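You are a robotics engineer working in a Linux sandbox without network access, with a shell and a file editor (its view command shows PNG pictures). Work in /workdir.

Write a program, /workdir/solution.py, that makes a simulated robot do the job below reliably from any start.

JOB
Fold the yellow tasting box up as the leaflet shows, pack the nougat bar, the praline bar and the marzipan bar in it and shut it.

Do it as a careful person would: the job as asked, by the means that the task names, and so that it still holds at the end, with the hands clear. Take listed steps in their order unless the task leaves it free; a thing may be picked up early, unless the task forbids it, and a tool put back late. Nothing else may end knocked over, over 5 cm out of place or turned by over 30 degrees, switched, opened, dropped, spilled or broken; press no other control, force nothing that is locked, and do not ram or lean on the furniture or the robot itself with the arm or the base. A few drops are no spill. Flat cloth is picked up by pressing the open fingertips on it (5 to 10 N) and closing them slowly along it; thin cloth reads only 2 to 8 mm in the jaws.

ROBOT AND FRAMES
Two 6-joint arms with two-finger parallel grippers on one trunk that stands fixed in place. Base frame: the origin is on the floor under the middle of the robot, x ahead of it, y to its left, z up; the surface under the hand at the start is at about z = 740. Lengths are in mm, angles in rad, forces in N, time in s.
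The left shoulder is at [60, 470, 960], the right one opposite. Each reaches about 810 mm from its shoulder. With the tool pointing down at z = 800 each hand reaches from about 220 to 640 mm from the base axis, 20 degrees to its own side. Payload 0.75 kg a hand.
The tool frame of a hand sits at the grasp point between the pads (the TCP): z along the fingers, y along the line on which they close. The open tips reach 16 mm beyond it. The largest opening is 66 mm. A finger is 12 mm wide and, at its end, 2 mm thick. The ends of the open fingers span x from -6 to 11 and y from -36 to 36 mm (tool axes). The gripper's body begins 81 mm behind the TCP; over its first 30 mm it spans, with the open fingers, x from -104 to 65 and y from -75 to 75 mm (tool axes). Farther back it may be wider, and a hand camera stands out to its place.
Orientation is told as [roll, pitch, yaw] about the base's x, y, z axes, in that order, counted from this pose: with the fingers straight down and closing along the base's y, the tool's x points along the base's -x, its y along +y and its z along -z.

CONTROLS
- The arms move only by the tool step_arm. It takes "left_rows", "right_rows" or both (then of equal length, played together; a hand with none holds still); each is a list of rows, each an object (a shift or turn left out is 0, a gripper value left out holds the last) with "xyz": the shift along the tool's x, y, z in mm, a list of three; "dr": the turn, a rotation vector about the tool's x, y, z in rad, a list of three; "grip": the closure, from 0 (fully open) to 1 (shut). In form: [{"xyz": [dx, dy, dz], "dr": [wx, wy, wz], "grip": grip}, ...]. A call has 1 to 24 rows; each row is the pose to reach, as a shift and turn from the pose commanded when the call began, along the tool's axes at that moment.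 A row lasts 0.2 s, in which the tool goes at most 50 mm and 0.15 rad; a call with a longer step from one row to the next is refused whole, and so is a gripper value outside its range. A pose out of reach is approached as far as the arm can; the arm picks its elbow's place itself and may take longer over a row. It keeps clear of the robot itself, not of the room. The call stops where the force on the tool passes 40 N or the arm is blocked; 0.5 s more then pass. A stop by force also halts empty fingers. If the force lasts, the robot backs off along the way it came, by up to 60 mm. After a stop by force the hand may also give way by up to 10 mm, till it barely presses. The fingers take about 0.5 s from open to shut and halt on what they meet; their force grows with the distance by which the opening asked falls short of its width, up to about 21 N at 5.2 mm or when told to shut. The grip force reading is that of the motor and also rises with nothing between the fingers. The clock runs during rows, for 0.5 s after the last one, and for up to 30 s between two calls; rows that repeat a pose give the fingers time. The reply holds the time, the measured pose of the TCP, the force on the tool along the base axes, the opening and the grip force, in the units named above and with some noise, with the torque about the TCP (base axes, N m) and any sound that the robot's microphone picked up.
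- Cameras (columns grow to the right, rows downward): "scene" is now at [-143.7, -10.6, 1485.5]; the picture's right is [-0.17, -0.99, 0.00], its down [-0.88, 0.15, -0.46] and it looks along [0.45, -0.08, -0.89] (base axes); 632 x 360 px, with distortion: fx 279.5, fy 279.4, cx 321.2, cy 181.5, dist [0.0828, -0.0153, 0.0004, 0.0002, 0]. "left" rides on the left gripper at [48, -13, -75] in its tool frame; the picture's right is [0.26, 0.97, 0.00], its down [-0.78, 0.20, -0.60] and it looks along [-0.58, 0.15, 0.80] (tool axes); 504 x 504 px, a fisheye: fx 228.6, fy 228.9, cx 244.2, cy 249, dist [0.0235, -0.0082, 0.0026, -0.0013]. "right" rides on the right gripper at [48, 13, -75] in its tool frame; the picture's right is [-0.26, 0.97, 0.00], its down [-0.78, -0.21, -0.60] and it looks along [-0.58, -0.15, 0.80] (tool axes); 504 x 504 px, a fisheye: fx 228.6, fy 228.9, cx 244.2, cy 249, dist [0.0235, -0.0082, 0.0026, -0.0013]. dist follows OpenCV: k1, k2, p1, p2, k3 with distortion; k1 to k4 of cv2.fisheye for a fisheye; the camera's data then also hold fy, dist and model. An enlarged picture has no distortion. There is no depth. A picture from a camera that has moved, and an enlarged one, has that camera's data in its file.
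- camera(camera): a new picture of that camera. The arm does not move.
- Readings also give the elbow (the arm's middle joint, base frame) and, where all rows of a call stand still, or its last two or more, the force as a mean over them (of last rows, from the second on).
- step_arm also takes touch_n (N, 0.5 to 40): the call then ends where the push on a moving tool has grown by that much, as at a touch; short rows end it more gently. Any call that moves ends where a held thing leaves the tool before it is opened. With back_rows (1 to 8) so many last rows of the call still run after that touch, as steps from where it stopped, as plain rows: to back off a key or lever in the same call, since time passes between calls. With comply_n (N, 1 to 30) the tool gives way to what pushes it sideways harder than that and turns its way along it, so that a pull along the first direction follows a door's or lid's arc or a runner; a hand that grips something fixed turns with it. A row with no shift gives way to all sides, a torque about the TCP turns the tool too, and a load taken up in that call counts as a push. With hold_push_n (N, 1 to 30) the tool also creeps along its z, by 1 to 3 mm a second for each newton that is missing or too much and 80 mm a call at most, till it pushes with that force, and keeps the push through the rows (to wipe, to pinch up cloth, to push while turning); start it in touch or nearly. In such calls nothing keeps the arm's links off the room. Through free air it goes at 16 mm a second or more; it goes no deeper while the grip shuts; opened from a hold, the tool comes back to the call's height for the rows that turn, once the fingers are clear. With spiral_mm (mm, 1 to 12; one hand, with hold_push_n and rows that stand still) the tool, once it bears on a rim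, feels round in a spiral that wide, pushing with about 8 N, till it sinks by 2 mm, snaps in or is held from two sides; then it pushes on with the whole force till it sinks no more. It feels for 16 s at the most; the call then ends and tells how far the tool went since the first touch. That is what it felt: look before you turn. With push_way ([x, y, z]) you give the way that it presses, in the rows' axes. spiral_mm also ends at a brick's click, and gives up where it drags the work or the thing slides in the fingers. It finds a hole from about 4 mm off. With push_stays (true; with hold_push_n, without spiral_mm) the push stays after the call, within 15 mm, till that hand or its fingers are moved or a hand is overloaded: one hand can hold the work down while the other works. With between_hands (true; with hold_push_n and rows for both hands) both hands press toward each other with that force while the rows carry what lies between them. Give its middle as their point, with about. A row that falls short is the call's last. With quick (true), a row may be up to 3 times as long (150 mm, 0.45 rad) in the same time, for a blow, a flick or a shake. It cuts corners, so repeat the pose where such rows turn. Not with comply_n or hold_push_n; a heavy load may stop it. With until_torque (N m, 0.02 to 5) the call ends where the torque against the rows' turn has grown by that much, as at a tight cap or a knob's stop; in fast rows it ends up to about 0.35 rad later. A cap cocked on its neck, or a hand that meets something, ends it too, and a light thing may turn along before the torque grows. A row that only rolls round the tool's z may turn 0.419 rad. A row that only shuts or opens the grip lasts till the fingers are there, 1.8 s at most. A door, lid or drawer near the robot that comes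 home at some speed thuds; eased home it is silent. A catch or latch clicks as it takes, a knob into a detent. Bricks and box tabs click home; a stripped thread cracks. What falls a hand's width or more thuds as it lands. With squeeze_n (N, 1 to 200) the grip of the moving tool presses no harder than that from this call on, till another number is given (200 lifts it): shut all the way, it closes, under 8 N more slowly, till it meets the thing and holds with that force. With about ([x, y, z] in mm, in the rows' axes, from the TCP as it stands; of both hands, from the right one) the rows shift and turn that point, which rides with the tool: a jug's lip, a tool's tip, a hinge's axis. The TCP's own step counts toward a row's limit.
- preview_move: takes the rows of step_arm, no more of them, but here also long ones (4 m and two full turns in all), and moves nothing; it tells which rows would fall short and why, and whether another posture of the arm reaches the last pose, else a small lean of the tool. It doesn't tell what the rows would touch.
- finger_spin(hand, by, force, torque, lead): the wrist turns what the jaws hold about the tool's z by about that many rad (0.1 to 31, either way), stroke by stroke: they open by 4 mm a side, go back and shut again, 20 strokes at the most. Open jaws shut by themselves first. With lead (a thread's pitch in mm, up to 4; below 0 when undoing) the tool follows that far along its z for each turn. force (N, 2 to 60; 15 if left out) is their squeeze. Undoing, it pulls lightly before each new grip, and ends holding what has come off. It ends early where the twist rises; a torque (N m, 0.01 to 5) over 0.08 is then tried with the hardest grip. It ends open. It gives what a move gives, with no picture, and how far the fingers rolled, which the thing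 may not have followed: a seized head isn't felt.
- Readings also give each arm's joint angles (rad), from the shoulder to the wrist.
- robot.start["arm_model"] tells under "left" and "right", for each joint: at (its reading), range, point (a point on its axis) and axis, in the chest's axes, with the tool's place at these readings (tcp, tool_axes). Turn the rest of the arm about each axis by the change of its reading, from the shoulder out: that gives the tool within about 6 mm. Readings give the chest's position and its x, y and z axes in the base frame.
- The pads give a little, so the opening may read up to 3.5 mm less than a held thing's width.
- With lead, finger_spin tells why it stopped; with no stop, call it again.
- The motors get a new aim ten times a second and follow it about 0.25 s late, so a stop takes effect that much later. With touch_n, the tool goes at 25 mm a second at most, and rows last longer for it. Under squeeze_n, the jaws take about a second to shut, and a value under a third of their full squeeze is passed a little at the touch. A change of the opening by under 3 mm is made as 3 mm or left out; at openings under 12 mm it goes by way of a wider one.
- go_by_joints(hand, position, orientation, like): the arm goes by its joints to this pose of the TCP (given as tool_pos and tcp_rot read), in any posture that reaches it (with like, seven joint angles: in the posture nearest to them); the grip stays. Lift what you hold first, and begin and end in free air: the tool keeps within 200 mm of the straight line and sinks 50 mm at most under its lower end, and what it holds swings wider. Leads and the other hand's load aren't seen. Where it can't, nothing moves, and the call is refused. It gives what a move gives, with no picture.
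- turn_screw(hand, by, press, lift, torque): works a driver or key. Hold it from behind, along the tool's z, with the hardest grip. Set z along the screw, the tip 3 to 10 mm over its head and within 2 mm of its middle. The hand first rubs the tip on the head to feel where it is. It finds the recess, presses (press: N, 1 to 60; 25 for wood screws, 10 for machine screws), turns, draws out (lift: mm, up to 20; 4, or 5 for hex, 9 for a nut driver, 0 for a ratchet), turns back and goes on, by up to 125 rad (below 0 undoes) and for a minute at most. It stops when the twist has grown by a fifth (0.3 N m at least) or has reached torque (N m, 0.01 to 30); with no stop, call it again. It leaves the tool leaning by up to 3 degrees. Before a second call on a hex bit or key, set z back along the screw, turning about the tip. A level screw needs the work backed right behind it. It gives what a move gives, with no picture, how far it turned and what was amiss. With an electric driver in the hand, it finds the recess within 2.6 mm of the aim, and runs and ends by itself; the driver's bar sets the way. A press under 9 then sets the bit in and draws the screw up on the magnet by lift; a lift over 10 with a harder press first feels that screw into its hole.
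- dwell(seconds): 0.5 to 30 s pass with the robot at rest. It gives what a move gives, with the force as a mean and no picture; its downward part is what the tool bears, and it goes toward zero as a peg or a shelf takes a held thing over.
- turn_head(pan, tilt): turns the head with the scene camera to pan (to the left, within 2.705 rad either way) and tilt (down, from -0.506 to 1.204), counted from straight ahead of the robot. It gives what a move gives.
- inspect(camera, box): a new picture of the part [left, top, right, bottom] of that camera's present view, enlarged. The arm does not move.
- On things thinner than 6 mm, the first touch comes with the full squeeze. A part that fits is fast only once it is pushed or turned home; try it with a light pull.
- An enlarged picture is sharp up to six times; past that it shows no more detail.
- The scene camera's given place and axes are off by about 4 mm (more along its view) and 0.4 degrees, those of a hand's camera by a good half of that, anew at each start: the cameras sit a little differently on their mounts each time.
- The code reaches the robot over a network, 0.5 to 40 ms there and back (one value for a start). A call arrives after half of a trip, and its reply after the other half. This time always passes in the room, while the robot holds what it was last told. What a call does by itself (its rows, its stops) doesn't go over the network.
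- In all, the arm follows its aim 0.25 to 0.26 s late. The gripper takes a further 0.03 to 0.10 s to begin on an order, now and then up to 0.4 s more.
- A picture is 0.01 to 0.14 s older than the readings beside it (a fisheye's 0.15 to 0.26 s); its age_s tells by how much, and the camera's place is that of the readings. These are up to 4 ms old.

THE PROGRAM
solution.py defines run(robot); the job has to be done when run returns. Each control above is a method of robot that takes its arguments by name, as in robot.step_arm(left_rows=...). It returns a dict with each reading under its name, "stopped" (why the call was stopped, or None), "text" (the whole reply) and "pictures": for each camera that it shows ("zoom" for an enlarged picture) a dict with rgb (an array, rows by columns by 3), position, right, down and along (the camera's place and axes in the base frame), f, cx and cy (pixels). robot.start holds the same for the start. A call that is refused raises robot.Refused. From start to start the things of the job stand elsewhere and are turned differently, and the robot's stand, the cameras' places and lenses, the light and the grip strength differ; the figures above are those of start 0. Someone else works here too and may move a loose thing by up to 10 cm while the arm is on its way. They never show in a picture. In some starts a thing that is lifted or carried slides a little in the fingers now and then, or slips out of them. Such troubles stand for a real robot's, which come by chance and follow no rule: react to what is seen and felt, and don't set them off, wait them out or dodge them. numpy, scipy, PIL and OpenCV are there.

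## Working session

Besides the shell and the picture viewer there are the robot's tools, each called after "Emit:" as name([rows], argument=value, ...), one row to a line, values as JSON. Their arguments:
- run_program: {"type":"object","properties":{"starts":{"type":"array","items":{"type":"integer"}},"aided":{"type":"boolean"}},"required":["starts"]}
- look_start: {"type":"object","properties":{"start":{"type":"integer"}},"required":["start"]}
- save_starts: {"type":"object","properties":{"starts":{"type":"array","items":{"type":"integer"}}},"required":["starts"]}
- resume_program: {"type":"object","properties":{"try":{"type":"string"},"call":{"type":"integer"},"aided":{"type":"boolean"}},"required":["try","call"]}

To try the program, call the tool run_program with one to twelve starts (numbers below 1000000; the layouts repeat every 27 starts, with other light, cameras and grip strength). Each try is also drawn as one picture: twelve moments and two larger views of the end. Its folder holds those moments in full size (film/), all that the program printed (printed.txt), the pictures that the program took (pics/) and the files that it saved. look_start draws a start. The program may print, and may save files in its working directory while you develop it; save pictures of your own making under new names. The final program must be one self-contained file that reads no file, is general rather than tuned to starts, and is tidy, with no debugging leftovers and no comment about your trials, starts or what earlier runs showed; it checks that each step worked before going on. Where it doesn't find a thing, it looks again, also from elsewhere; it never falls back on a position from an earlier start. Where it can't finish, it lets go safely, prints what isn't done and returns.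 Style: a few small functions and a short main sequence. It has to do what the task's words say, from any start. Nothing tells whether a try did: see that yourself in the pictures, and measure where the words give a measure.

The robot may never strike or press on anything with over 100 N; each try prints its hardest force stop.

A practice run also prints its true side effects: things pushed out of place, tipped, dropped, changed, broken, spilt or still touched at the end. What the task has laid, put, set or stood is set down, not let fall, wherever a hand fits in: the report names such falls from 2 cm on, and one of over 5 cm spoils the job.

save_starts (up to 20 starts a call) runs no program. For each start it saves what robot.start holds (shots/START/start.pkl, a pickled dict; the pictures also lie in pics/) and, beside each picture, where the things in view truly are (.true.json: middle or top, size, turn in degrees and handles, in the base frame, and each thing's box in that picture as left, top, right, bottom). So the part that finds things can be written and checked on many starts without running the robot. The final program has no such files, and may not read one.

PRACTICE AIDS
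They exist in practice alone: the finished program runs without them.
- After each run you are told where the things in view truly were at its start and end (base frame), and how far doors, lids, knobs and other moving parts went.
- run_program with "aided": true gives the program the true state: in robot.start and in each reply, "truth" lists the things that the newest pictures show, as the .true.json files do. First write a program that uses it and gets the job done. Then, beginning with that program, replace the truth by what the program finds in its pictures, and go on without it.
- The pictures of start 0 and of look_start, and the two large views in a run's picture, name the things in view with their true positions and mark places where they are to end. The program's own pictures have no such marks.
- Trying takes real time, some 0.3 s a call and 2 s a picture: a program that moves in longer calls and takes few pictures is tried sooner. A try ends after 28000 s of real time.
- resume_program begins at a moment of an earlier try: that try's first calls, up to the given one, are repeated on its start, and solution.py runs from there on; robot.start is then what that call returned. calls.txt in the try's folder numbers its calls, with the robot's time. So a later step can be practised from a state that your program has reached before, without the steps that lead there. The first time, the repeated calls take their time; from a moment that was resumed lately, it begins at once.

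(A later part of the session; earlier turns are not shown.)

```bash
cd /workdir && ls && wc -l src/*.py && cat src/a_head.py src/b_arm.py
```

```text
__pycache__
a.txt
an.py
an2.py
b.txt
cal.pkl
chk.py
dev.py
e.py
e064.py
e_full.py
e_prev.py
e_sh.py
ed.py
full.py
lag.npy
last.sh
lib.py
lib0.py
m.png
m2.png
mk.sh
mock.py
mont.py
pics
poses.pkl
rect.py
rect_raw.png
runs
shots
show.py
sm.py
solution.py
src
src_090
src_098
src_old1
start0
stiff.py
t.py
t1.py
t10.py
t11.py
t12.py
t13.py
t14.py
t15.py
t16.py
t17.py
t18.py
t19.py
t2.py
t20.py
t21.py
t22.py
t23.py
t24.py
t25.py
t3.py
t4.py
t5.py
t6.py
t7.py
t8.py
t9.py
tmpvis.py
top.py
tr.py
vis0.py
x.py
   84 src/a_head.py
  267 src/b_arm.py
   93 src/c_see.py
  204 src/d_box.py
  150 src/e_find.py
  451 src/f_fold.py
  118 src/g_bars.py
  162 src/h_main.py
 1529 total
"""Fold the tasting box, pack the three bars and shut it, with two soft-jointed arms."""
import re
from contextlib import suppress
from itertools import product
from types import SimpleNamespace

import cv2
import numpy as np
from scipy.optimize import least_squares
from scipy.spatial.transform import Rotation

# Lengths are in mm. Poses are 4 x 4 matrices. A hand's frame has the tool's axes and its
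# origin between the fingertips.
X, Y, Z = np.eye(3)
TABLE = 740.0
ON_CARD = TABLE + 4.8  # the height of a leaning hand whose fingertips press on the flat blank
TIP = np.array([3.3, 0.0, 15.2])  # from the TCP


class Trouble(Exception):
    """Something did not work."""


def require(condition, complaint):
    if not condition:
        raise Trouble(complaint)


# ---------------------------------------------------------------- geometry

def unit(v):
    return np.asarray(v, float) / np.linalg.norm(v)


def shift(*v):
    m = np.eye(4)
    m[:3, 3] = np.ravel(v)
    return m


def turn(vector, about=(0, 0, 0)):
    """The turn by a rotation vector about a point."""
    m = np.eye(4)
    m[:3, :3] = cv2.Rodrigues(np.asarray(vector, float))[0]
    m[:3, 3] = about - m[:3, :3] @ about
    return m


def spin(axis, degrees, about=(0, 0, 0)):
    return turn(unit(axis) * np.radians(degrees), about)


def inv(m):
    return np.linalg.inv(m)


def rotvec(m):
    return Rotation.from_matrix(m[:3, :3]).as_rotvec()


def apply(m, points):
    return np.asarray(points, float) @ m[:3, :3].T + m[:3, 3]


def between(a, b, t):
    m = turn(rotvec(b @ inv(a)) * t) @ a
    m[:3, 3] = a[:3, 3] + t * (b[:3, 3] - a[:3, 3])
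    return m


def hand_pose(point, along, across, part=(0, 0, 0)):
    """The hand pose with its fingers along `along`, its y near `across` and `part` at `point`."""
    z = unit(along)
    x = unit(np.cross(across, z))
    m = shift(point)
    m[:3, :3] = np.column_stack([x, np.cross(z, x), z])
    return m @ shift(-np.asarray(part, float))


def lean(tilt, heading):
    """Straight down, leant by `tilt` degrees toward `heading` degrees."""
    t, h = np.radians([tilt, heading])
    return np.array([np.sin(t) * np.cos(h), np.sin(t) * np.sin(h), -np.cos(t)])



# ---------------------------------------------------------------- arms

LOW = np.array([-3.0, -1.75, 0.30, -2.95, 0.12, -2.95])
HIGH = np.array([3.0, 1.17, 3.05, 2.95, 2.10, 2.95])
BODY = np.array([(20, 75, -90), (20, -75, -90), (-20, 75, -90), (-20, -75, -90), (62, 0, -90), (-107, 25, -97),
                 (-107, -25, -97)])  # the outermost corners of a gripper's body
FINGER = np.array([(x * s, y, z) for x, thick, z in ((6, 2, 0), (30, 36, -56), (30, 60, -86)) for y in (0, thick)
                   for s in (1, -1)])  # the corners of a finger, from its pad outward
STIFFNESS = np.array([43, 265, 227, 10, 37, 10]) * 1e3  # N mm a radian
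# How far the command has to lead each joint against its friction, going forward and going back.
FRICTION = np.array([[3, 1, 3, 3, 2, 3], [-3, -38, -10, -3, -8, -3]]) * 1e-3
TRIM = np.array([60, 25, 20, 100, 40, 50]) * 1e-3  # the most that is added to make up for a lag


def links(side, q):
    """The frames of the six joints and of the hand; side is 1 on the right, -1 on the left."""
    steps = (shift(60, -470 * side, 960) @ turn(Z * side * q[0]), turn(Y * q[1]),
             shift(60, 0, 300) @ turn(Y * q[2]), shift(0, 0, 300) @ turn(Z * side * q[3]),
             turn(Y * q[4]), turn(Z * side * q[5]), shift(200 * Z + TIP))
    frames = [steps[0]]
    for step in steps[1:]:
        frames.append(frames[-1] @ step)
    return frames


def joint_axes(side, q):
    """The direction of each joint's axis and a point on it."""
    frames = links(side, q)[:6]
    return (np.array([m[:3, :3] @ a for m, a in zip(frames, (Z * side, Y, Y, Z * side, Y, Z * side))]),
            np.array([m[:3, 3] for m in frames]))


def jacobian(side, q, point):
    axes, pivots = joint_axes(side, q)
    return np.cross(axes, point - pivots).T


def solve(side, pose):
    """The joint angles for a hand pose, with the elbow up and the wrist bent forward."""
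    w = apply(pose, -200 * Z - TIP) - [60, -470 * side, 960]
    upper, crook = np.hypot(60, 300), np.arctan2(60, 300)
    d = min(np.linalg.norm(w), upper + 299.9)
    waist = np.arctan2(w[1], w[0])
    shoulder = (np.arctan2(np.hypot(w[0], w[1]), w[2]) - crook
                - np.arccos((upper ** 2 + d ** 2 - 300 ** 2) / (2 * upper * d)))
    elbow = np.pi + crook - np.arccos((upper ** 2 + 300 ** 2 - d ** 2) / (600 * upper))
    m = inv(turn(Z * waist) @ turn(Y * (shoulder + elbow))) @ pose
    return np.array([side * waist, shoulder, elbow, side * np.arctan2(m[1, 2], m[0, 2]),
                     np.arccos(np.clip(m[2, 2], -1, 1)), side * np.arctan2(m[2, 1], -m[2, 0])])


def leeway(q):
    """How far the joints are from the nearest of their limits."""
    return min((q - LOW).min(), (HIGH - q).min())


def within_reach(joints):
    """Whether postures leave room for corrections: no joint is near a limit and the elbow stays bent."""
    return leeway(joints) > 0.08 and joints[:, 2].min() > 0.7


def headroom(pose):
    """How far the gripper's body is above the table."""
    return apply(pose, BODY)[:, 2].min() - TABLE


def short_steps(rows):
    """The hands' commands row by row after the first, with rows put in where a step is too long."""
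    result = []
    for old, new in zip(rows, rows[1:]):
        pairs = [(a, b, gap) for (a, _), (b, gap) in zip(old, new)]
        count = 1 + int(max(max(np.linalg.norm(b[:3, 3] - a[:3, 3]) / 46, np.linalg.norm(rotvec(b @ inv(a))) / 0.145)
                            for a, b, _ in pairs))
        result += [[(between(a, b, (i + 1) / count), gap) for a, b, gap in pairs] for i in range(count)]
    return result


class Arm:
    """One arm. Goals are true hand poses; `error` is the joints' true angle less their reading.

    A path is a list of (joint goal, strain, opening); the strain is the extra command that makes
    the soft joints push with a force.
    """

    def __init__(self, rig, name):
        self.rig, self.name, self.side = rig, name, 1 if name == "right" else -1
        self.error, self.opening, self.friction = np.zeros(6), self.gap(), FRICTION.copy()
        self.take_readings()

    def take_readings(self):
        """At the start and after a stop the robot's command is about the one that keeps the hand where it is."""
        self.goal, self.lead, self.strain = self.read_joints(), self.friction.mean(0), np.zeros(6)
        self.command, self.unsure = links(self.side, self.goal + self.lead)[-1], True

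    def set_command(self):
        """Tells the robot outright the command from which the rows are counted."""
        angles = Rotation.from_matrix(self.command[:3, :3] * [-1, 1, -1]).as_euler("xyz")
        self.rig.call("go_by_joints", hand=self.name, position=apply(self.command, -TIP).tolist(),
                      orientation=angles.tolist(), like=list(self.rig.reply[self.name + "_joint angles"]))
        self.unsure = False

    def read_pose(self):
        reply = self.rig.reply
        m = shift(reply[self.name + "_tool_pos"])
        m[:3, :3] = Rotation.from_euler("xyz", reply[self.name + "_tcp_rot"]).as_matrix() * [-1, 1, -1]
        return m @ shift(TIP)

    def read_joints(self):
        return solve(self.side, self.read_pose())

    def pose(self):
        """Where the hand is."""
        return links(self.side, self.read_joints() + self.error)[-1]

    def aim(self):
        """Where the hand was last sent."""
        return links(self.side, self.goal + self.error)[-1]

    def lag(self):
        return np.linalg.norm((self.aim() - self.pose())[:3, 3])

    def gap(self):
        return self.rig.reply[self.name + "_finger_gap"]

    def line(self, poses, speed=80, forces=(0, 0, 0), part=(0, 0, 0), gaps=None, trim=0):
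        """The path along straight lines through the poses, `part` pushing with a force at each."""
        path, a, start, opening = [], self.aim(), self.strain, self.opening
        gaps = np.broadcast_to(opening if gaps is None else gaps, len(poses))
        for b, force, gap in zip(poses, np.broadcast_to(forces, (len(poses), 3)), gaps):
            end = force @ jacobian(self.side, solve(self.side, b), apply(b, part)) / STIFFNESS + trim
            length = np.linalg.norm(b[:3, 3] - a[:3, 3]) + 250 * np.abs(end - start).max()
            count = int(max(length / (0.2 * speed), np.linalg.norm(rotvec(b @ inv(a))) / min(0.13, speed / 600))) + 1
            for t in np.arange(1, count + 1) / count:
                path.append((solve(self.side, between(a, b, t)) - self.error, start + t * (end - start),
                             opening + t * (gap - opening)))
            a, start, opening = b, end, gap
        return path

    def swing(self, pose, gap=None):
        """The path on which the fingertips go straight to the pose and the wrist's joints turn evenly."""
        first, last = self.goal + self.error, solve(self.side, pose)
        a, b = self.aim()[:3, 3], pose[:3, 3]
        count = int(max(np.linalg.norm(b - a) / 40, np.abs(last - first)[3:].max() / 0.13)) + 1
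        joints = np.linspace(first, last, count + 1)
        for q, point in zip(joints[:-1], np.linspace(a, b, count + 1)):
            for _ in range(4):
                tip = links(self.side, q)[-1][:3, 3]
                j = jacobian(self.side, q, tip)[:, :3]
                q[:3] += np.linalg.solve(j.T @ j + 400 * np.eye(3), j.T @ (point - tip))
        return [(q - self.error, np.zeros(6), self.opening if gap is None else gap) for q in joints[1:]]

    def commands(self, path):
        """The poses and openings to command for a path, each joint led by its friction."""
        if (min(leeway(row[0]) for row in path) < min(0, leeway(self.goal) - 0.01)
                or min(headroom(links(self.side, row[0] + self.error)[-1]) for row in path) < 5):
            raise Trouble(f"the {self.name} hand cannot reach there")
        track = []
        for q, strain, self.opening in path:
            step = q + strain - self.goal - self.strain
            share = np.clip(np.abs(step) / 0.002, 0, 1)
            self.lead += share * (np.where(step > 0, *self.friction) - self.lead)
            self.goal, self.strain = q, strain
            track.append((links(self.side, q + strain + self.lead)[-1], self.opening))
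        return track

    def move(self, *poses, speed=80, forces=(0, 0, 0), part=(0, 0, 0), gaps=None, **options):
        self.rig.play({self: self.line(poses, speed, forces, part, gaps)}, **options)

    def track(self, poses, forces=(0, 0, 0), gaps=None):
        """Goes through the poses one by one and pushes the harder the more the hand lags."""
        trim, gaps = np.zeros(6), np.broadcast_to(self.opening if gaps is None else gaps, len(poses))
        for pose, force, gap in zip(poses, np.broadcast_to(forces, (len(poses), 3)), gaps):
            self.rig.play({self: self.line([pose], 50, force, gaps=gap, trim=trim)})
            trim = np.clip(trim + 0.65 * (self.goal - self.read_joints()), -TRIM, TRIM)

    def settle(self):
        """Makes up for what the free hand still lacks of its goal."""
        for _ in range(3):
            if self.lag() < 2:
                break
            self.lead += np.clip(self.goal - self.read_joints(), -0.02, 0.02)
            self.jaws(self.opening, rows=1)

    def rise(self, height=90):
        """Eases off and lifts the hand straight up to a height over the table."""
        here = self.aim()
        self.move(here, shift(0, 0, max(0, TABLE + height - here[2, 3])) @ here, speed=120)

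    def press(self, force, depth=0):
        """Pushes where the hand is, or so much lower; a stop by force only means that less will do."""
        here = self.aim()
        try:
            self.move(shift(-depth * Z) @ here, forces=force, speed=40, rest=1)
        except Trouble:
            self.move(shift(-0.6 * depth * Z) @ here, forces=0.6 * force, speed=40)

    def travel(self, pose, gap=None, **options):
        self.rig.play({self: self.swing(pose, gap)}, **options)

    def jaws(self, gap, rows=3, **options):
        self.rig.play({self: [(self.goal, self.strain, gap)] * rows}, **options)


class Rig:
    """The robot with its latest readings."""

    def __init__(self, robot):
        self.robot, self.reply, self.clicks = robot, robot.start, 0
        self.box, self.place = None, None  # the box and where it is meant to stand
        self.scene, self.lift = None, 0.0  # the scene camera's data and how much higher it is than told
        self.arms = self.left, self.right = Arm(self, "left"), Arm(self, "right")

    def other(self, arm):
        return self.left if arm is self.right else self.right

    def call(self, control, **arguments):
        try:
            reply = getattr(self.robot, control)(**arguments)
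        except self.robot.Refused as why:
            raise Trouble(f"{control} was refused: {why}") from why
        if "left_tool_pos" in reply:
            self.reply = reply
        self.clicks += " ".join(re.findall("heard:.*", reply["text"])).count("click")
        return reply

    def feel_friction(self):
        """Rocks all joints a little, to learn how far they lag."""
        middles = {arm: arm.goal for arm in self.arms}
        for turn_number in range(7):
            back = turn_number % 2
            self.play({arm: [(q + (0.5 - back) * 0.02 * k, np.zeros(6), arm.opening) for k in (1, 2, 2)]
                       for arm, q in middles.items()})
            for arm in middles:
                arm.friction[back] += 0.35 * (arm.goal - arm.read_joints()) * [0, 1, 1, 0, 1, 0]

    def send(self, arms, steps, options):
        rows = {}
        for arm, track in zip(arms, zip(*steps)):
            moves = [(shift(TIP) @ inv(arm.command) @ m @ shift(-TIP), gap) for m, gap in track]
            rows[arm.name + "_rows"] = [dict(xyz=m[:3, 3].tolist(), dr=rotvec(m).tolist(),
                                             grip=float(np.clip(1 - gap / 66, 0, 1))) for m, gap in moves]
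        reply = self.call("step_arm", **rows, **options)
        for arm, (command, _) in zip(arms, steps[-1]):
            arm.command = command
        return reply

    def play(self, paths, rest=0, **options):
        """Runs paths, one for each arm given, side by side, and rests for so many rows."""
        arms, count = list(paths), max(len(path) for path in paths.values()) + rest
        steps = list(zip(*[arm.commands(path + path[-1:] * (count - len(path))) for arm, path in paths.items()]))
        while steps:
            steps = short_steps([[(arm.command, 0) for arm in arms]] + steps)
            reply = self.send(arms, steps[:24], options)
            slipped = re.search(r"row (\d+).*left the tool", reply["stopped"] or "")
            short = max(map(float, re.findall(r"short by ([\d.]+) mm", reply["text"])), default=0)
            if slipped:
                idle = [arm for arm in self.arms if arm not in arms]
                steps, arms = [step + [(arm.command, arm.opening) for arm in idle] for step in steps], arms + idle
                for arm in arms:
                    arm.command, arm.unsure = links(arm.side, arm.read_joints() + arm.friction.mean(0))[-1], True
            elif reply["stopped"] or short > 3:
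                for arm in self.arms if reply["stopped"] else arms:
                    arm.take_readings()
                raise Trouble(f"a move fell short: {reply['stopped'] or 'out of reach'}")
            steps = steps[max(int(slipped[1]) - 1, 1) if slipped else 24:]
```

```bash
cd /workdir && cat src/f_fold.py
```

```text
# ---------------------------------------------------------------- handling the box

# Places near the rim of the flat blank on which a fingertip may press.
RIM = np.array([*product((-100, 100), range(-75, 76, 25), [2]), *product((-90, 90), (145, 175), [2]),
                *product(range(-60, 61, 20), (-85, 195), [2])])


def park(*arms):
    """Lifts the hands together and takes them out of the scene camera's way."""
    rig, homes = arms[0].rig, {arm: hand_pose([300, -400 * arm.side, 980], -Z, Y) for arm in arms}
    for aside in 0, 12, 24, 24:
        low, paths = min(arm.aim()[2, 3] for arm in arms) - TABLE, {}
        for arm in arms:
            here = arm.aim()
            lift = np.clip(TABLE + 200 - here[2, 3], 0, max(0, 90 - low)) * Z
            away = unit(([420, -300 * arm.side, 0] - here[:3, 3]) * [1, 1, 0])
            paths[arm] = arm.line([here] * (aside == 0) + [shift(lift + aside * away) @ here], 120)
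        try:
            rig.play(paths)
            require(max(arm.lag() for arm in arms) < 25, "a hand is caught")
            rig.play({arm: arm.swing(home) for arm, home in homes.items()})
            break
        except Trouble:
            for arm in arms:
                arm.take_readings()
    for arm in arms:
        if arm.unsure:
            arm.set_command()


def approach(arm, pose, gap):
    arm.travel(pose, gap, rest=1)
    look(arm)


def offset(box, goal):
    """How far the box is from a pose, in mm and in degrees."""
    return np.linalg.norm(goal[:2, 3] - box.pose[:2, 3]), np.degrees(rotvec(goal @ inv(box.pose))[2])


def follow_rim(arm, ways, angle):
    """The place on the moving blank's rim that suits the arm best and the hand's poses on it, or None."""
    points = np.array([apply(way, RIM) for way in ways])
    stretch = np.linalg.norm(points[..., :2] - [280, -550 * arm.side], axis=2)
    for best in (stretch + 3 * np.maximum(abs(points[..., 0] - 395) - 80, 0)).max(0).argsort()[:6]:
        poses = [shift(point) @ spin(Z, a + abs(angle) / 3 * arm.side) @ hand_pose(0 * Z, lean(23, 90 * arm.side), Y)
                 for point, a in zip(points[:, best], np.linspace(-angle / 2, angle / 2, len(ways)))]
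        if within_reach(np.array([solve(arm.side, pose) for pose in poses])):
            return RIM[best], poses
    return None


def shove(rig, goal):
    """Slides the flat blank to a pose under the fingertips, turning it 65 degrees at most.

    The height at which they touch it corrects each camera's distance from its fingertips.
    """
    box, paths = rig.box, {}
    step = apply(goal, MIDDLE) - apply(box.pose, MIDDLE)
    angle = np.clip(offset(box, goal)[1], -65, 65) * (np.linalg.norm(step) < 60)
    ways = [shift(t * step) @ box.pose @ spin(Z, t * angle, MIDDLE)
            for t in np.linspace(0, 1, 3 + int(np.linalg.norm(step) / 12 + abs(angle) / 5))]
    tracks = {arm: track for arm in rig.arms if (track := follow_rim(arm, ways, angle))}
    require(tracks, "the blank is out of reach")
    for arm, (spot, poses) in tracks.items():
        approach(arm, shift(55 * Z) @ poses[0], 0)
        poses[0][:3, 3] = apply(box.pose, spot)
    rig.play({arm: arm.line([shift(9 * Z) @ poses[0]]) for arm, (_, poses) in tracks.items()})
    rig.play({arm: arm.line(poses[:1], 25, -11 * Z) for arm, (_, poses) in tracks.items()})
    for arm, (_, poses) in tracks.items():
        arm.mount[:3, 3] *= 1 + 0.006 * np.clip(arm.pose()[2, 3] - ON_CARD, -8, 8)
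        steps = np.diff(poses, axis=0)[:, :3, 3]
        paths[arm] = [arm.line([pose], forces=2.5 * step / (np.linalg.norm(step) + 2) - 11 * Z)[-1]
                      for pose, step in zip(poses[1:], steps)]
    rig.play(paths)
    box.pose = ways[-1]


def take_box(rig):
    """Pinches the locked front wall or, before that, a side; gives the arm."""
    box = rig.box
    if box.locked:
        arm, grip = rig.right, hand_pose([0, -58, 17], -Z - 0.2 * X, -Y)
    else:
        arm = rig.left if box.angles["left side"] > 60 else rig.right
        grip = hand_pose([84 * arm.side, -25, 19], lean(8, 90 + 90 * arm.side), -X)
    approach(arm, shift(70 * Z) @ box.pose @ grip, 36)
    arm.move(box.pose @ grip)
    arm.jaws(0, rows=6, squeeze_n=8)
    require(1 < arm.gap() < 13, "the wall is not in the hand")
    return arm


def release(arm):
    arm.jaws(arm.gap() + 22, squeeze_n=200)
    arm.rise(80)


def rock_back(rig):
    """Rocks the box from its lid back onto its base, by the inside of the front wall."""
    def at(angle):
        return hand_pose(apply(rig.box.pose @ spin(X, angle, crease("back wall")[0]), 162 * Y), lean(25, 90), Y)

    approach(rig.right, shift(40 * Z) @ at(90), 0)
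    rig.right.move(*map(at, range(100, 156, 11)), speed=40, rest=3)
    rig.box.lid_down = False


def slide(rig, goal):
    """Takes a step toward a pose: the box is put on its base, or moved flat, or moved by a wall."""
    box = rig.box
    if box.lid_down:
        rock_back(rig)
    elif box.angles["right side"] < 60:
        shove(rig, goal)
    else:
        arm = take_box(rig)
        arm.move(*[between(box.pose, goal, t) @ inv(box.pose) @ arm.aim() for t in np.linspace(0, 1, 6)], speed=60)
        arm.settle()
        box.pose = goal
        release(arm)


def hold(arm, x, y, tilt=30, force=17, propped=False):
    """Presses the box onto the table with the shut fingertips; while it is propped up, a look would mislead."""
    at = arm.rig.box.hands(lean(tilt, 90 + 90 * arm.side), -X)
    arm.travel(at(x, y, 65), 0, rest=1)
    if not propped:
        look(arm)
    arm.move(at(x, y, 12), at(x, y, 2))
    arm.press(-force * Z)


class Finger:
    """The outer finger of an open hand, placed by its tip's distance out from a crease and its height."""

    def __init__(self, arm, name, tilt=48, along=0):
        point, axis = crease(name)
        self.arm, self.box, self.tilt = arm, arm.rig.box, tilt
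        self.origin, self.out = point * [1, 1, 0] + along * axis, np.cross(Z, axis)
        self.flip = -1 if self.out[0] > 0.5 else 1

    def part(self, gap=66):
        return (gap / 2 + 0.5) * self.flip * Y

    def at(self, distance, height, gap=66):
        at = self.box.hands(-self.vector(90 - self.tilt), self.flip * self.out, self.part(gap))
        return at(self.origin + distance * self.out + height * Z)

    def place(self):
        """The tip's distance and height as they are."""
        tip = apply(inv(self.box.pose) @ self.arm.pose(), self.part()) - self.origin
        return tip @ self.out, tip[2]

    def vector(self, degrees):
        return np.cos(np.radians(degrees)) * self.out + np.sin(np.radians(degrees)) * Z

    def behind(self, degrees, radius, gap=66):
        """The pose in which the tip touches the back of a panel that is folded so far."""
        point = radius * self.vector(degrees) + CARD / 2 * (Z + self.vector(degrees - 90))
        return self.at(point @ self.out, point[2], gap)

    def move(self, poses, forces=((0, 0, 0),), speed=50):
        """Goes through the poses, pushing with forces that are given in the box's frame."""
        self.arm.move(*poses, forces=[self.box.way(force) for force in forces], part=self.part(), speed=speed)

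    def land(self, distance):
        """Comes down close over the table and looks."""
        self.arm.travel(self.at(distance + 3, 55), 66)
        self.arm.move(self.at(distance, 13), rest=1)
        look(self.arm)

    def feel_table(self, distance):
        """Comes down gently; gives the height at which the tip rests."""
        self.move([self.at(distance, -1)], speed=15)
        return self.place()[1]

    def slide_under(self, distance, height):
        self.move([self.at(distance, height)], speed=35)
        self.arm.settle()

    def pry(self, edge, lever, angles):
        """Lifts flat card by the tip's friction on its edge, round a hinge that is `lever` away."""
        self.land(edge + 10)
        self.move([self.at(edge, self.feel_table(edge + 6) - 2.5)], [-3 * self.out], 20)
        self.move([self.at(edge, 5)], [-3 * self.out], 6)
        require(self.place()[0] < edge + 4, "the finger has not reached the card")
        arc = [(lever - 1) * self.vector(a) for a in angles]
        self.move([self.at(edge - lever + p @ self.out, 1 + p[2]) for p in arc],
                  [0.7 * self.vector(a + 90) - 3 * self.vector(a) for a in angles], 60)

    def sweep(self, top, radius, seconds):
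        """Bends the panel that lies on the finger to `top` degrees and holds it there, so that it keeps a bend."""
        for force in 4, 7, 10, 13:
            self.move([self.at(radius - 4, 15)], [force * Z])
            if self.place()[1] > 11:
                break
        self.arm.track([self.at(radius - 4, 14, gap) for gap in (52, 38, 24)], 3 * Z, (52, 38, 24))
        self.arm.track([self.behind(a, radius, 24) for a in [*range(55, top - 8, 15), top, top]])
        self.arm.rig.call("dwell", seconds=seconds)
        self.arm.move(self.at(-5, radius + 5, 24), self.at(12, 44, 24), self.at(40, 62, 24))


# ---------------------------------------------------------------- folding

# Where the box stands for the steps: with its lid away from the robot, or to the left.
NEAR, ACROSS = on_table(370, 0, -90), on_table(385, -55)
# While the jaws roll the front wall: the inner fingertip's y and z in the box's frame, its push along both, the opening.
ROLL = np.array([(-78, 58, 0, 0, 44), (-60, 61, 0.8, 0, 44), (-47, 56, 1.2, -1.5, 44), (-39, 46, 0.8, -3, 44),
                 (-36, 36, 0, -5, 44), (-36, 28, 0, -6, 44), (-37, 26, -0.3, -5, 33), (-38, 20, -0.5, -4, 30),
                 (-38, 12, 0, -3, 29)])
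# While the shut fingers guide the flap in: their tips' y and z and their push along both.
GUIDING = np.array([(-80, 53, 0, 0), (-64, 53, 2, 1), (-54, 51, 2.5, 1), (-47, 49, 2, 0.5), (-46, 48, 2, 0)])
# The angles of the back wall, the lid and the hand, and how far up the lid it pushes.
CLOSING = [(55, 5, 50, 70), (78, 12, 50, 65), (88, 32, 45, 60), (90, 50, 36, 57), (90, 60, 29, 56), (90, 66, 28, 60)]


def fold_side(rig, arm):
    """Folds up the side by that arm. The flat blank is first tipped up, which lets the fingers under."""
    other, name = rig.other(arm), arm.name + " side"
    finger = Finger(arm, name)
    if rig.box.angles[other.name + " side"] < 40:
        hold(other, -103 * arm.side, 0, 18, 13)
        lifter = Finger(arm, name, 18)
        lifter.pry(37, 200, [*range(4, 52, 6), 52, *range(46, 12, -6)])
        lifter.move([lifter.at(55, 55)])
        arm.travel(finger.at(55, 55))
        finger.move([finger.at(50, 10)], speed=80)
        finger.slide_under(26, 7)
        other.rise(35)
        hold(other, -38 * arm.side, 20, 25, propped=True)
        rig.box.angles.update({name: 11, other.name + " side": 15})
        look(arm, 8)
    else:
        hold(other, -38 * arm.side, 20)
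        finger.land(50)
        finger.slide_under(24, finger.feel_table(48) - 0.5)
    finger.sweep(141, 27, 15)


def fold_ear(rig, arm, end):
    """Pinches an ear from above and twists it far in; end is -1 at the front and 1 at the back."""
    box, side, name = rig.box, arm.name + " side", f"{arm.name} {'front' if end < 0 else 'back'} ear"

    def at(angle, flip, height=99):
        point = [arm.side * height, end * (92 - 0.21 * (height - 99)), CARD / 2]
        return (box.frames()[side] @ spin(crease(name)[1], angle, crease(name)[0])
                @ hand_pose(point, [-arm.side, 0.21 * end, 0], flip * Z))

    def twists(first, last, flip):
        return [a for a in np.linspace(first, last, 40) if leeway(solve(arm.side, at(a, flip)) - arm.error) > 0.05]

    hold(rig.other(arm), -38 * arm.side, -20 * end)
    flip = max((1, -1), key=lambda f: len(twists(0, 165, f)))
    require(len(twists(0, 165, flip)) > 35, f"the {name} is out of reach")
    angles = twists(box.angles[name], 165, flip)
    approach(arm, at(angles[0], flip, 140), 30)
    arm.move(at(angles[0], flip))
    arm.jaws(0, squeeze_n=200)
    require(1 < arm.gap() < 6, f"the {name} is not in the hand")
    box.angles.update({side: 86, name: 84})
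    arm.move(*[at(a, flip) for a in np.linspace(angles[0], angles[-1], 9)[1:]], speed=100, rest=10)
    box.angles[side] = 90
    arm.move(*[at(a, flip) for a in np.linspace(angles[-1], 88, 5)[1:]], speed=100)
    arm.jaws(20)
    arm.move(at(88, flip, 150))
    box.angles[side] = 83


def front_place(arm):
    """The place at which the hand just fits between the robot and the flat front wall."""
    pose = hand_pose([290, 0, TABLE], lean(35, 0), -X)
    read = links(arm.side, solve(arm.side, pose) - arm.error)[-1]
    return on_table(419 + apply(pose - read, BODY[0])[0], 0, -90)


def raise_front(rig):
    """Lifts the box by a side to get a finger under the front wall, and bends that up."""
    left, finger = take_box(rig), Finger(rig.right, "front wall", 18, 12)
    finger.land(88)
    held = left.aim()
    left.move(shift(33 * Z) @ held)
    finger.move([finger.at(85, 6)], speed=25)
    finger.tilt = 35
    finger.move([finger.at(66, 3.5)], speed=35)
    left.move(shift(12 * Z) @ held)
    release(left)
    hold(left, -38, 22, propped=True)
    finger.tilt = 33
    arc = ((8, 55), (16, 38), (35, 29), (55, 27), (75, 27), (97, 27))
    finger.move([finger.behind(*step) for step in arc],
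                [2.2 * finger.vector(a + 90) - np.cos(np.radians(a)) * finger.out for a, _ in arc])
    rig.call("dwell", seconds=1)
    finger.move([finger.at(20, 25), finger.at(62, 22)], speed=80)
    rig.box.angles.update({"front wall": 48, "wall top": 5})


def face_front(rig, name, most):
    """Measures the front wall and another crease with the right hand's camera, which sees them from the end."""
    rig.right.travel(rig.box.hands(-Z - 0.36 * X, -Y)(45, -40, 100), 40, rest=1)
    look(rig.right, ranges={"front wall": range(20, 95, 2), name: range(0, most, 8)})


def bend_inner_wall(rig):
    """Pinches the inner wall and bends it inward; unbent, its crease is too stiff to be rolled."""
    box, right = rig.box, rig.right

    def at(wall, inner, reach=6):
        point = [45, -61.5, CARD / 2] + 37 * lean(90 + wall, -90) + reach * lean(90 + inner, -90)
        return box.hands(lean(90 - max(inner, 65), 90) - 0.36 * X, -Y)(point)

    hold(rig.left, -38, 22)
    face_front(rig, "wall top", 70)
    if box.angles["wall top"] < 30:
        angles = box.angles["front wall"], box.angles["front wall"] + box.angles["wall top"]
        right.move(shift(20 * Z) @ at(*angles, 65), at(*angles, 60), at(*angles))
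        right.settle()
        right.jaws(0, squeeze_n=200)
        require(1 < right.gap() < 6, "the inner wall is not in the hand")
        right.move(at(45, 85), at(40, 105), at(36, 124), forces=[-5 * Z, -8 * Z, -8 * Z], speed=50, rest=10)
        right.move(at(48, 100))
        right.jaws(30)
        right.move(at(48, 100, 60))
        box.angles.update({"front wall": 43, "wall top": 49})
        face_front(rig, "wall top", 70)
    require(box.angles["wall top"] >= 30, "the inner wall does not stay bent")


def hold_front(arm, x=0, y=-49, heading=90):
    """Lays the broad side of the shut fingers on the front wall, with the tips beyond it."""
    at = arm.rig.box.hands(lean(62, heading), -lean(90, heading))
    approach(arm, at([x, y, 80] - 30 * lean(90, heading)), 0)
    arm.move(at(x, y, 52), at(x, y, 42))
    arm.settle()


def roll_front(rig):
    """Rolls the inner wall over the ears between the jaws, and keeps it pinched."""
    box, right, at = rig.box, rig.right, rig.box.hands(-Z - 0.2 * X, -Y)
    hold(rig.left, -38, 22)
    face_front(rig, "inner wall", 125)
    if box.angles["front wall"] < 75:
        right.move(at(45, -132, 95), at(45, -129, 58), gaps=44)
        right.track([at(45, y - gap / 2, z) for y, z, _, _, gap in ROLL], [box.way(0, *f) for f in ROLL[:, 2:4]], ROLL[:, 4])
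    else:
        right.move(at(45, -54, 60), at(45, -54, 12))
    for _ in range(3):
        right.move(at(45, -54, 9), at(45, -57, 9), gaps=[22, 0], rest=6)
        if right.gap() < 10.5:
            break
    require(6 < right.gap() < 18, "the inner wall has not come down")
    box.angles.update({**LOCKED, "wall top": 70, "inner wall": 110})


def lock_front(rig):
    """While the right hand pinches the rolled wall, the left presses on it till its tabs click."""
    box, left, clicks = rig.box, rig.left, rig.clicks
    roll_front(rig)
    left.move(left.aim(), left.aim() @ shift(-70 * Z), shift(0, 90, 20) @ left.aim() @ shift(-70 * Z), speed=120)
    left.travel(box.hands(lean(62, 12), -X)(-170, -70, 85))
    hold_front(left, -52, -45, 12)
    for force, squeeze in (10, 8), (14, 8), (2, 200), (14, 200), (18, 4):
        rig.right.jaws(0, squeeze_n=squeeze)
        left.press(box.way(0, force / 12, -force))
        if rig.clicks > clicks:
            break
    require(rig.clicks > clicks, "the tabs have not clicked")
    box.angles.update(LOCKED)
    box.locked = True
    rig.right.jaws(36, squeeze_n=200)


def bend_on_lid(rig, arm, name, top, spot, heading):
    """Bends a wing or the flap, while the other hand has rocked the box onto its lid and presses that down."""
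    box, other, finger = rig.box, rig.other(arm), Finger(arm, name)
    at = box.hands(lean(33, heading), lean(90, heading) * (1 if heading > 135 else -1))

    def arc(first, last):
        return [at(apply(spin(X, a, crease("back wall")[0]), [*spot, 2])) for a in np.linspace(first, last, 5)]

    arm.travel(finger.at(84, 55), 66)
    approach(other, arc(70, 13)[0], 0)
    other.move(*arc(70, 13), speed=50)
    finger.move([finger.at(80, 13), finger.at(30, 13), finger.at(12, 5)])
    arm.settle()
    other.move(*arc(13, 0), speed=50)
    other.press(-14 * Z)
    box.lid_down, box.angles[name] = True, max(box.angles[name], 24)
    look(arm, 10)
    finger.move([finger.at(14, 1)], [-Z])
    finger.sweep(top, 22, 5)


def on_lid(wall, lid, reach=85, off=0):
    """A point on the lid's outer face and the way to push there, both in the box's frame."""
    shape = Box(np.eye(4))
    shape.angles.update({"back wall": wall, "lid": lid})
    frame = shape.frames()["lid"]
    return apply(frame, [0, 99.7 + reach, -off]), frame[:3, 2]


def raise_back(rig):
    """Tips the tray to get the left hand under the lid, and pushes the back wall upright by the lid."""
    box, left, right, at = rig.box, rig.left, take_box(rig), rig.box.hands(lean(50, -90), Y)
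    points, ways = zip(*[on_lid(wall, wall / 20, 70) for wall in (30, 45, 60, 75, 88)])
    approach(left, at(0, 270, 90), 0)
    held = right.aim()
    right.move(box.pose @ spin(X, 14, -63 * Y) @ inv(box.pose) @ held)
    left.move(at(0, 260, 20), at(0, 218, 20))
    right.move(held)
    right.jaws(0, squeeze_n=200)
    right.press(box.way(0, 2, -10))
    left.move(at(0, 195, 25), *[at(p) for p in points], forces=[0 * Z] + [2 * box.way(w) for w in ways], speed=70, rest=5)
    left.move(*[at(p) for p in points[:1:-1]], at(on_lid(45, 0, off=35)[0]), at(0, 240, 120))
    box.angles.update({"back wall": 39, "lid": 2})
    release(right)


def shut_lid(rig):
    """The left hand brings the lid over and backs the box; the right guides the flap in behind the front wall."""
    box, left, right = rig.box, rig.left, rig.right
    guide = box.hands(lean(24, 90), Y, 1.7 * Y)

    def pusher(wall, lid, tilt, reach, off=0):
        return box.hands(lean(tilt, -90), Y, -33 * Y)(on_lid(wall, lid, reach, off)[0])

    def push(steps, wall, lid):
        left.move(*[pusher(*step) for step in steps], part=-33 * Y, speed=60, rest=1,
                  forces=[2.5 * box.way(on_lid(*step[:2])[1]) for step in steps])
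        box.angles.update({"back wall": wall, "lid": lid})

    hold_front(right)
    right.press(box.way(0, 4, -14))
    approach(left, box.hands(lean(50, -90), Y)(0, 270, 90), 66)
    left.move(pusher(30, 0, 50, 130, 15), pusher(35, 0, 50, 75, 10))
    push(CLOSING[:3], 87, 35)
    look(left)
    push(CLOSING[3:], 90, 67)
    right.move(right.aim(), shift(10 * Z) @ right.aim() @ shift(-40 * Z), shift(box.way(0, -95, 80)) @ right.aim())
    right.travel(guide(0, -150, 90))
    right.move(guide(0, -92, 53), rest=1)
    look(right)
    right.track([guide(0, y, z) for y, z in GUIDING[:, :2]], [box.way(0, *force) for force in GUIDING[:, 2:]])
    start = left.aim()
    left.press(box.way(0, -3, -6), 16)
    right.move(guide(0, -60, 49), speed=8)
    right.move(guide(0, -90, 70))
    left.move(shift(-21 * Z) @ start, forces=box.way(0, -1, -7), rest=10)
    box.angles.update({"back wall": 88, "lid": 93, "lid flap": 86})
```

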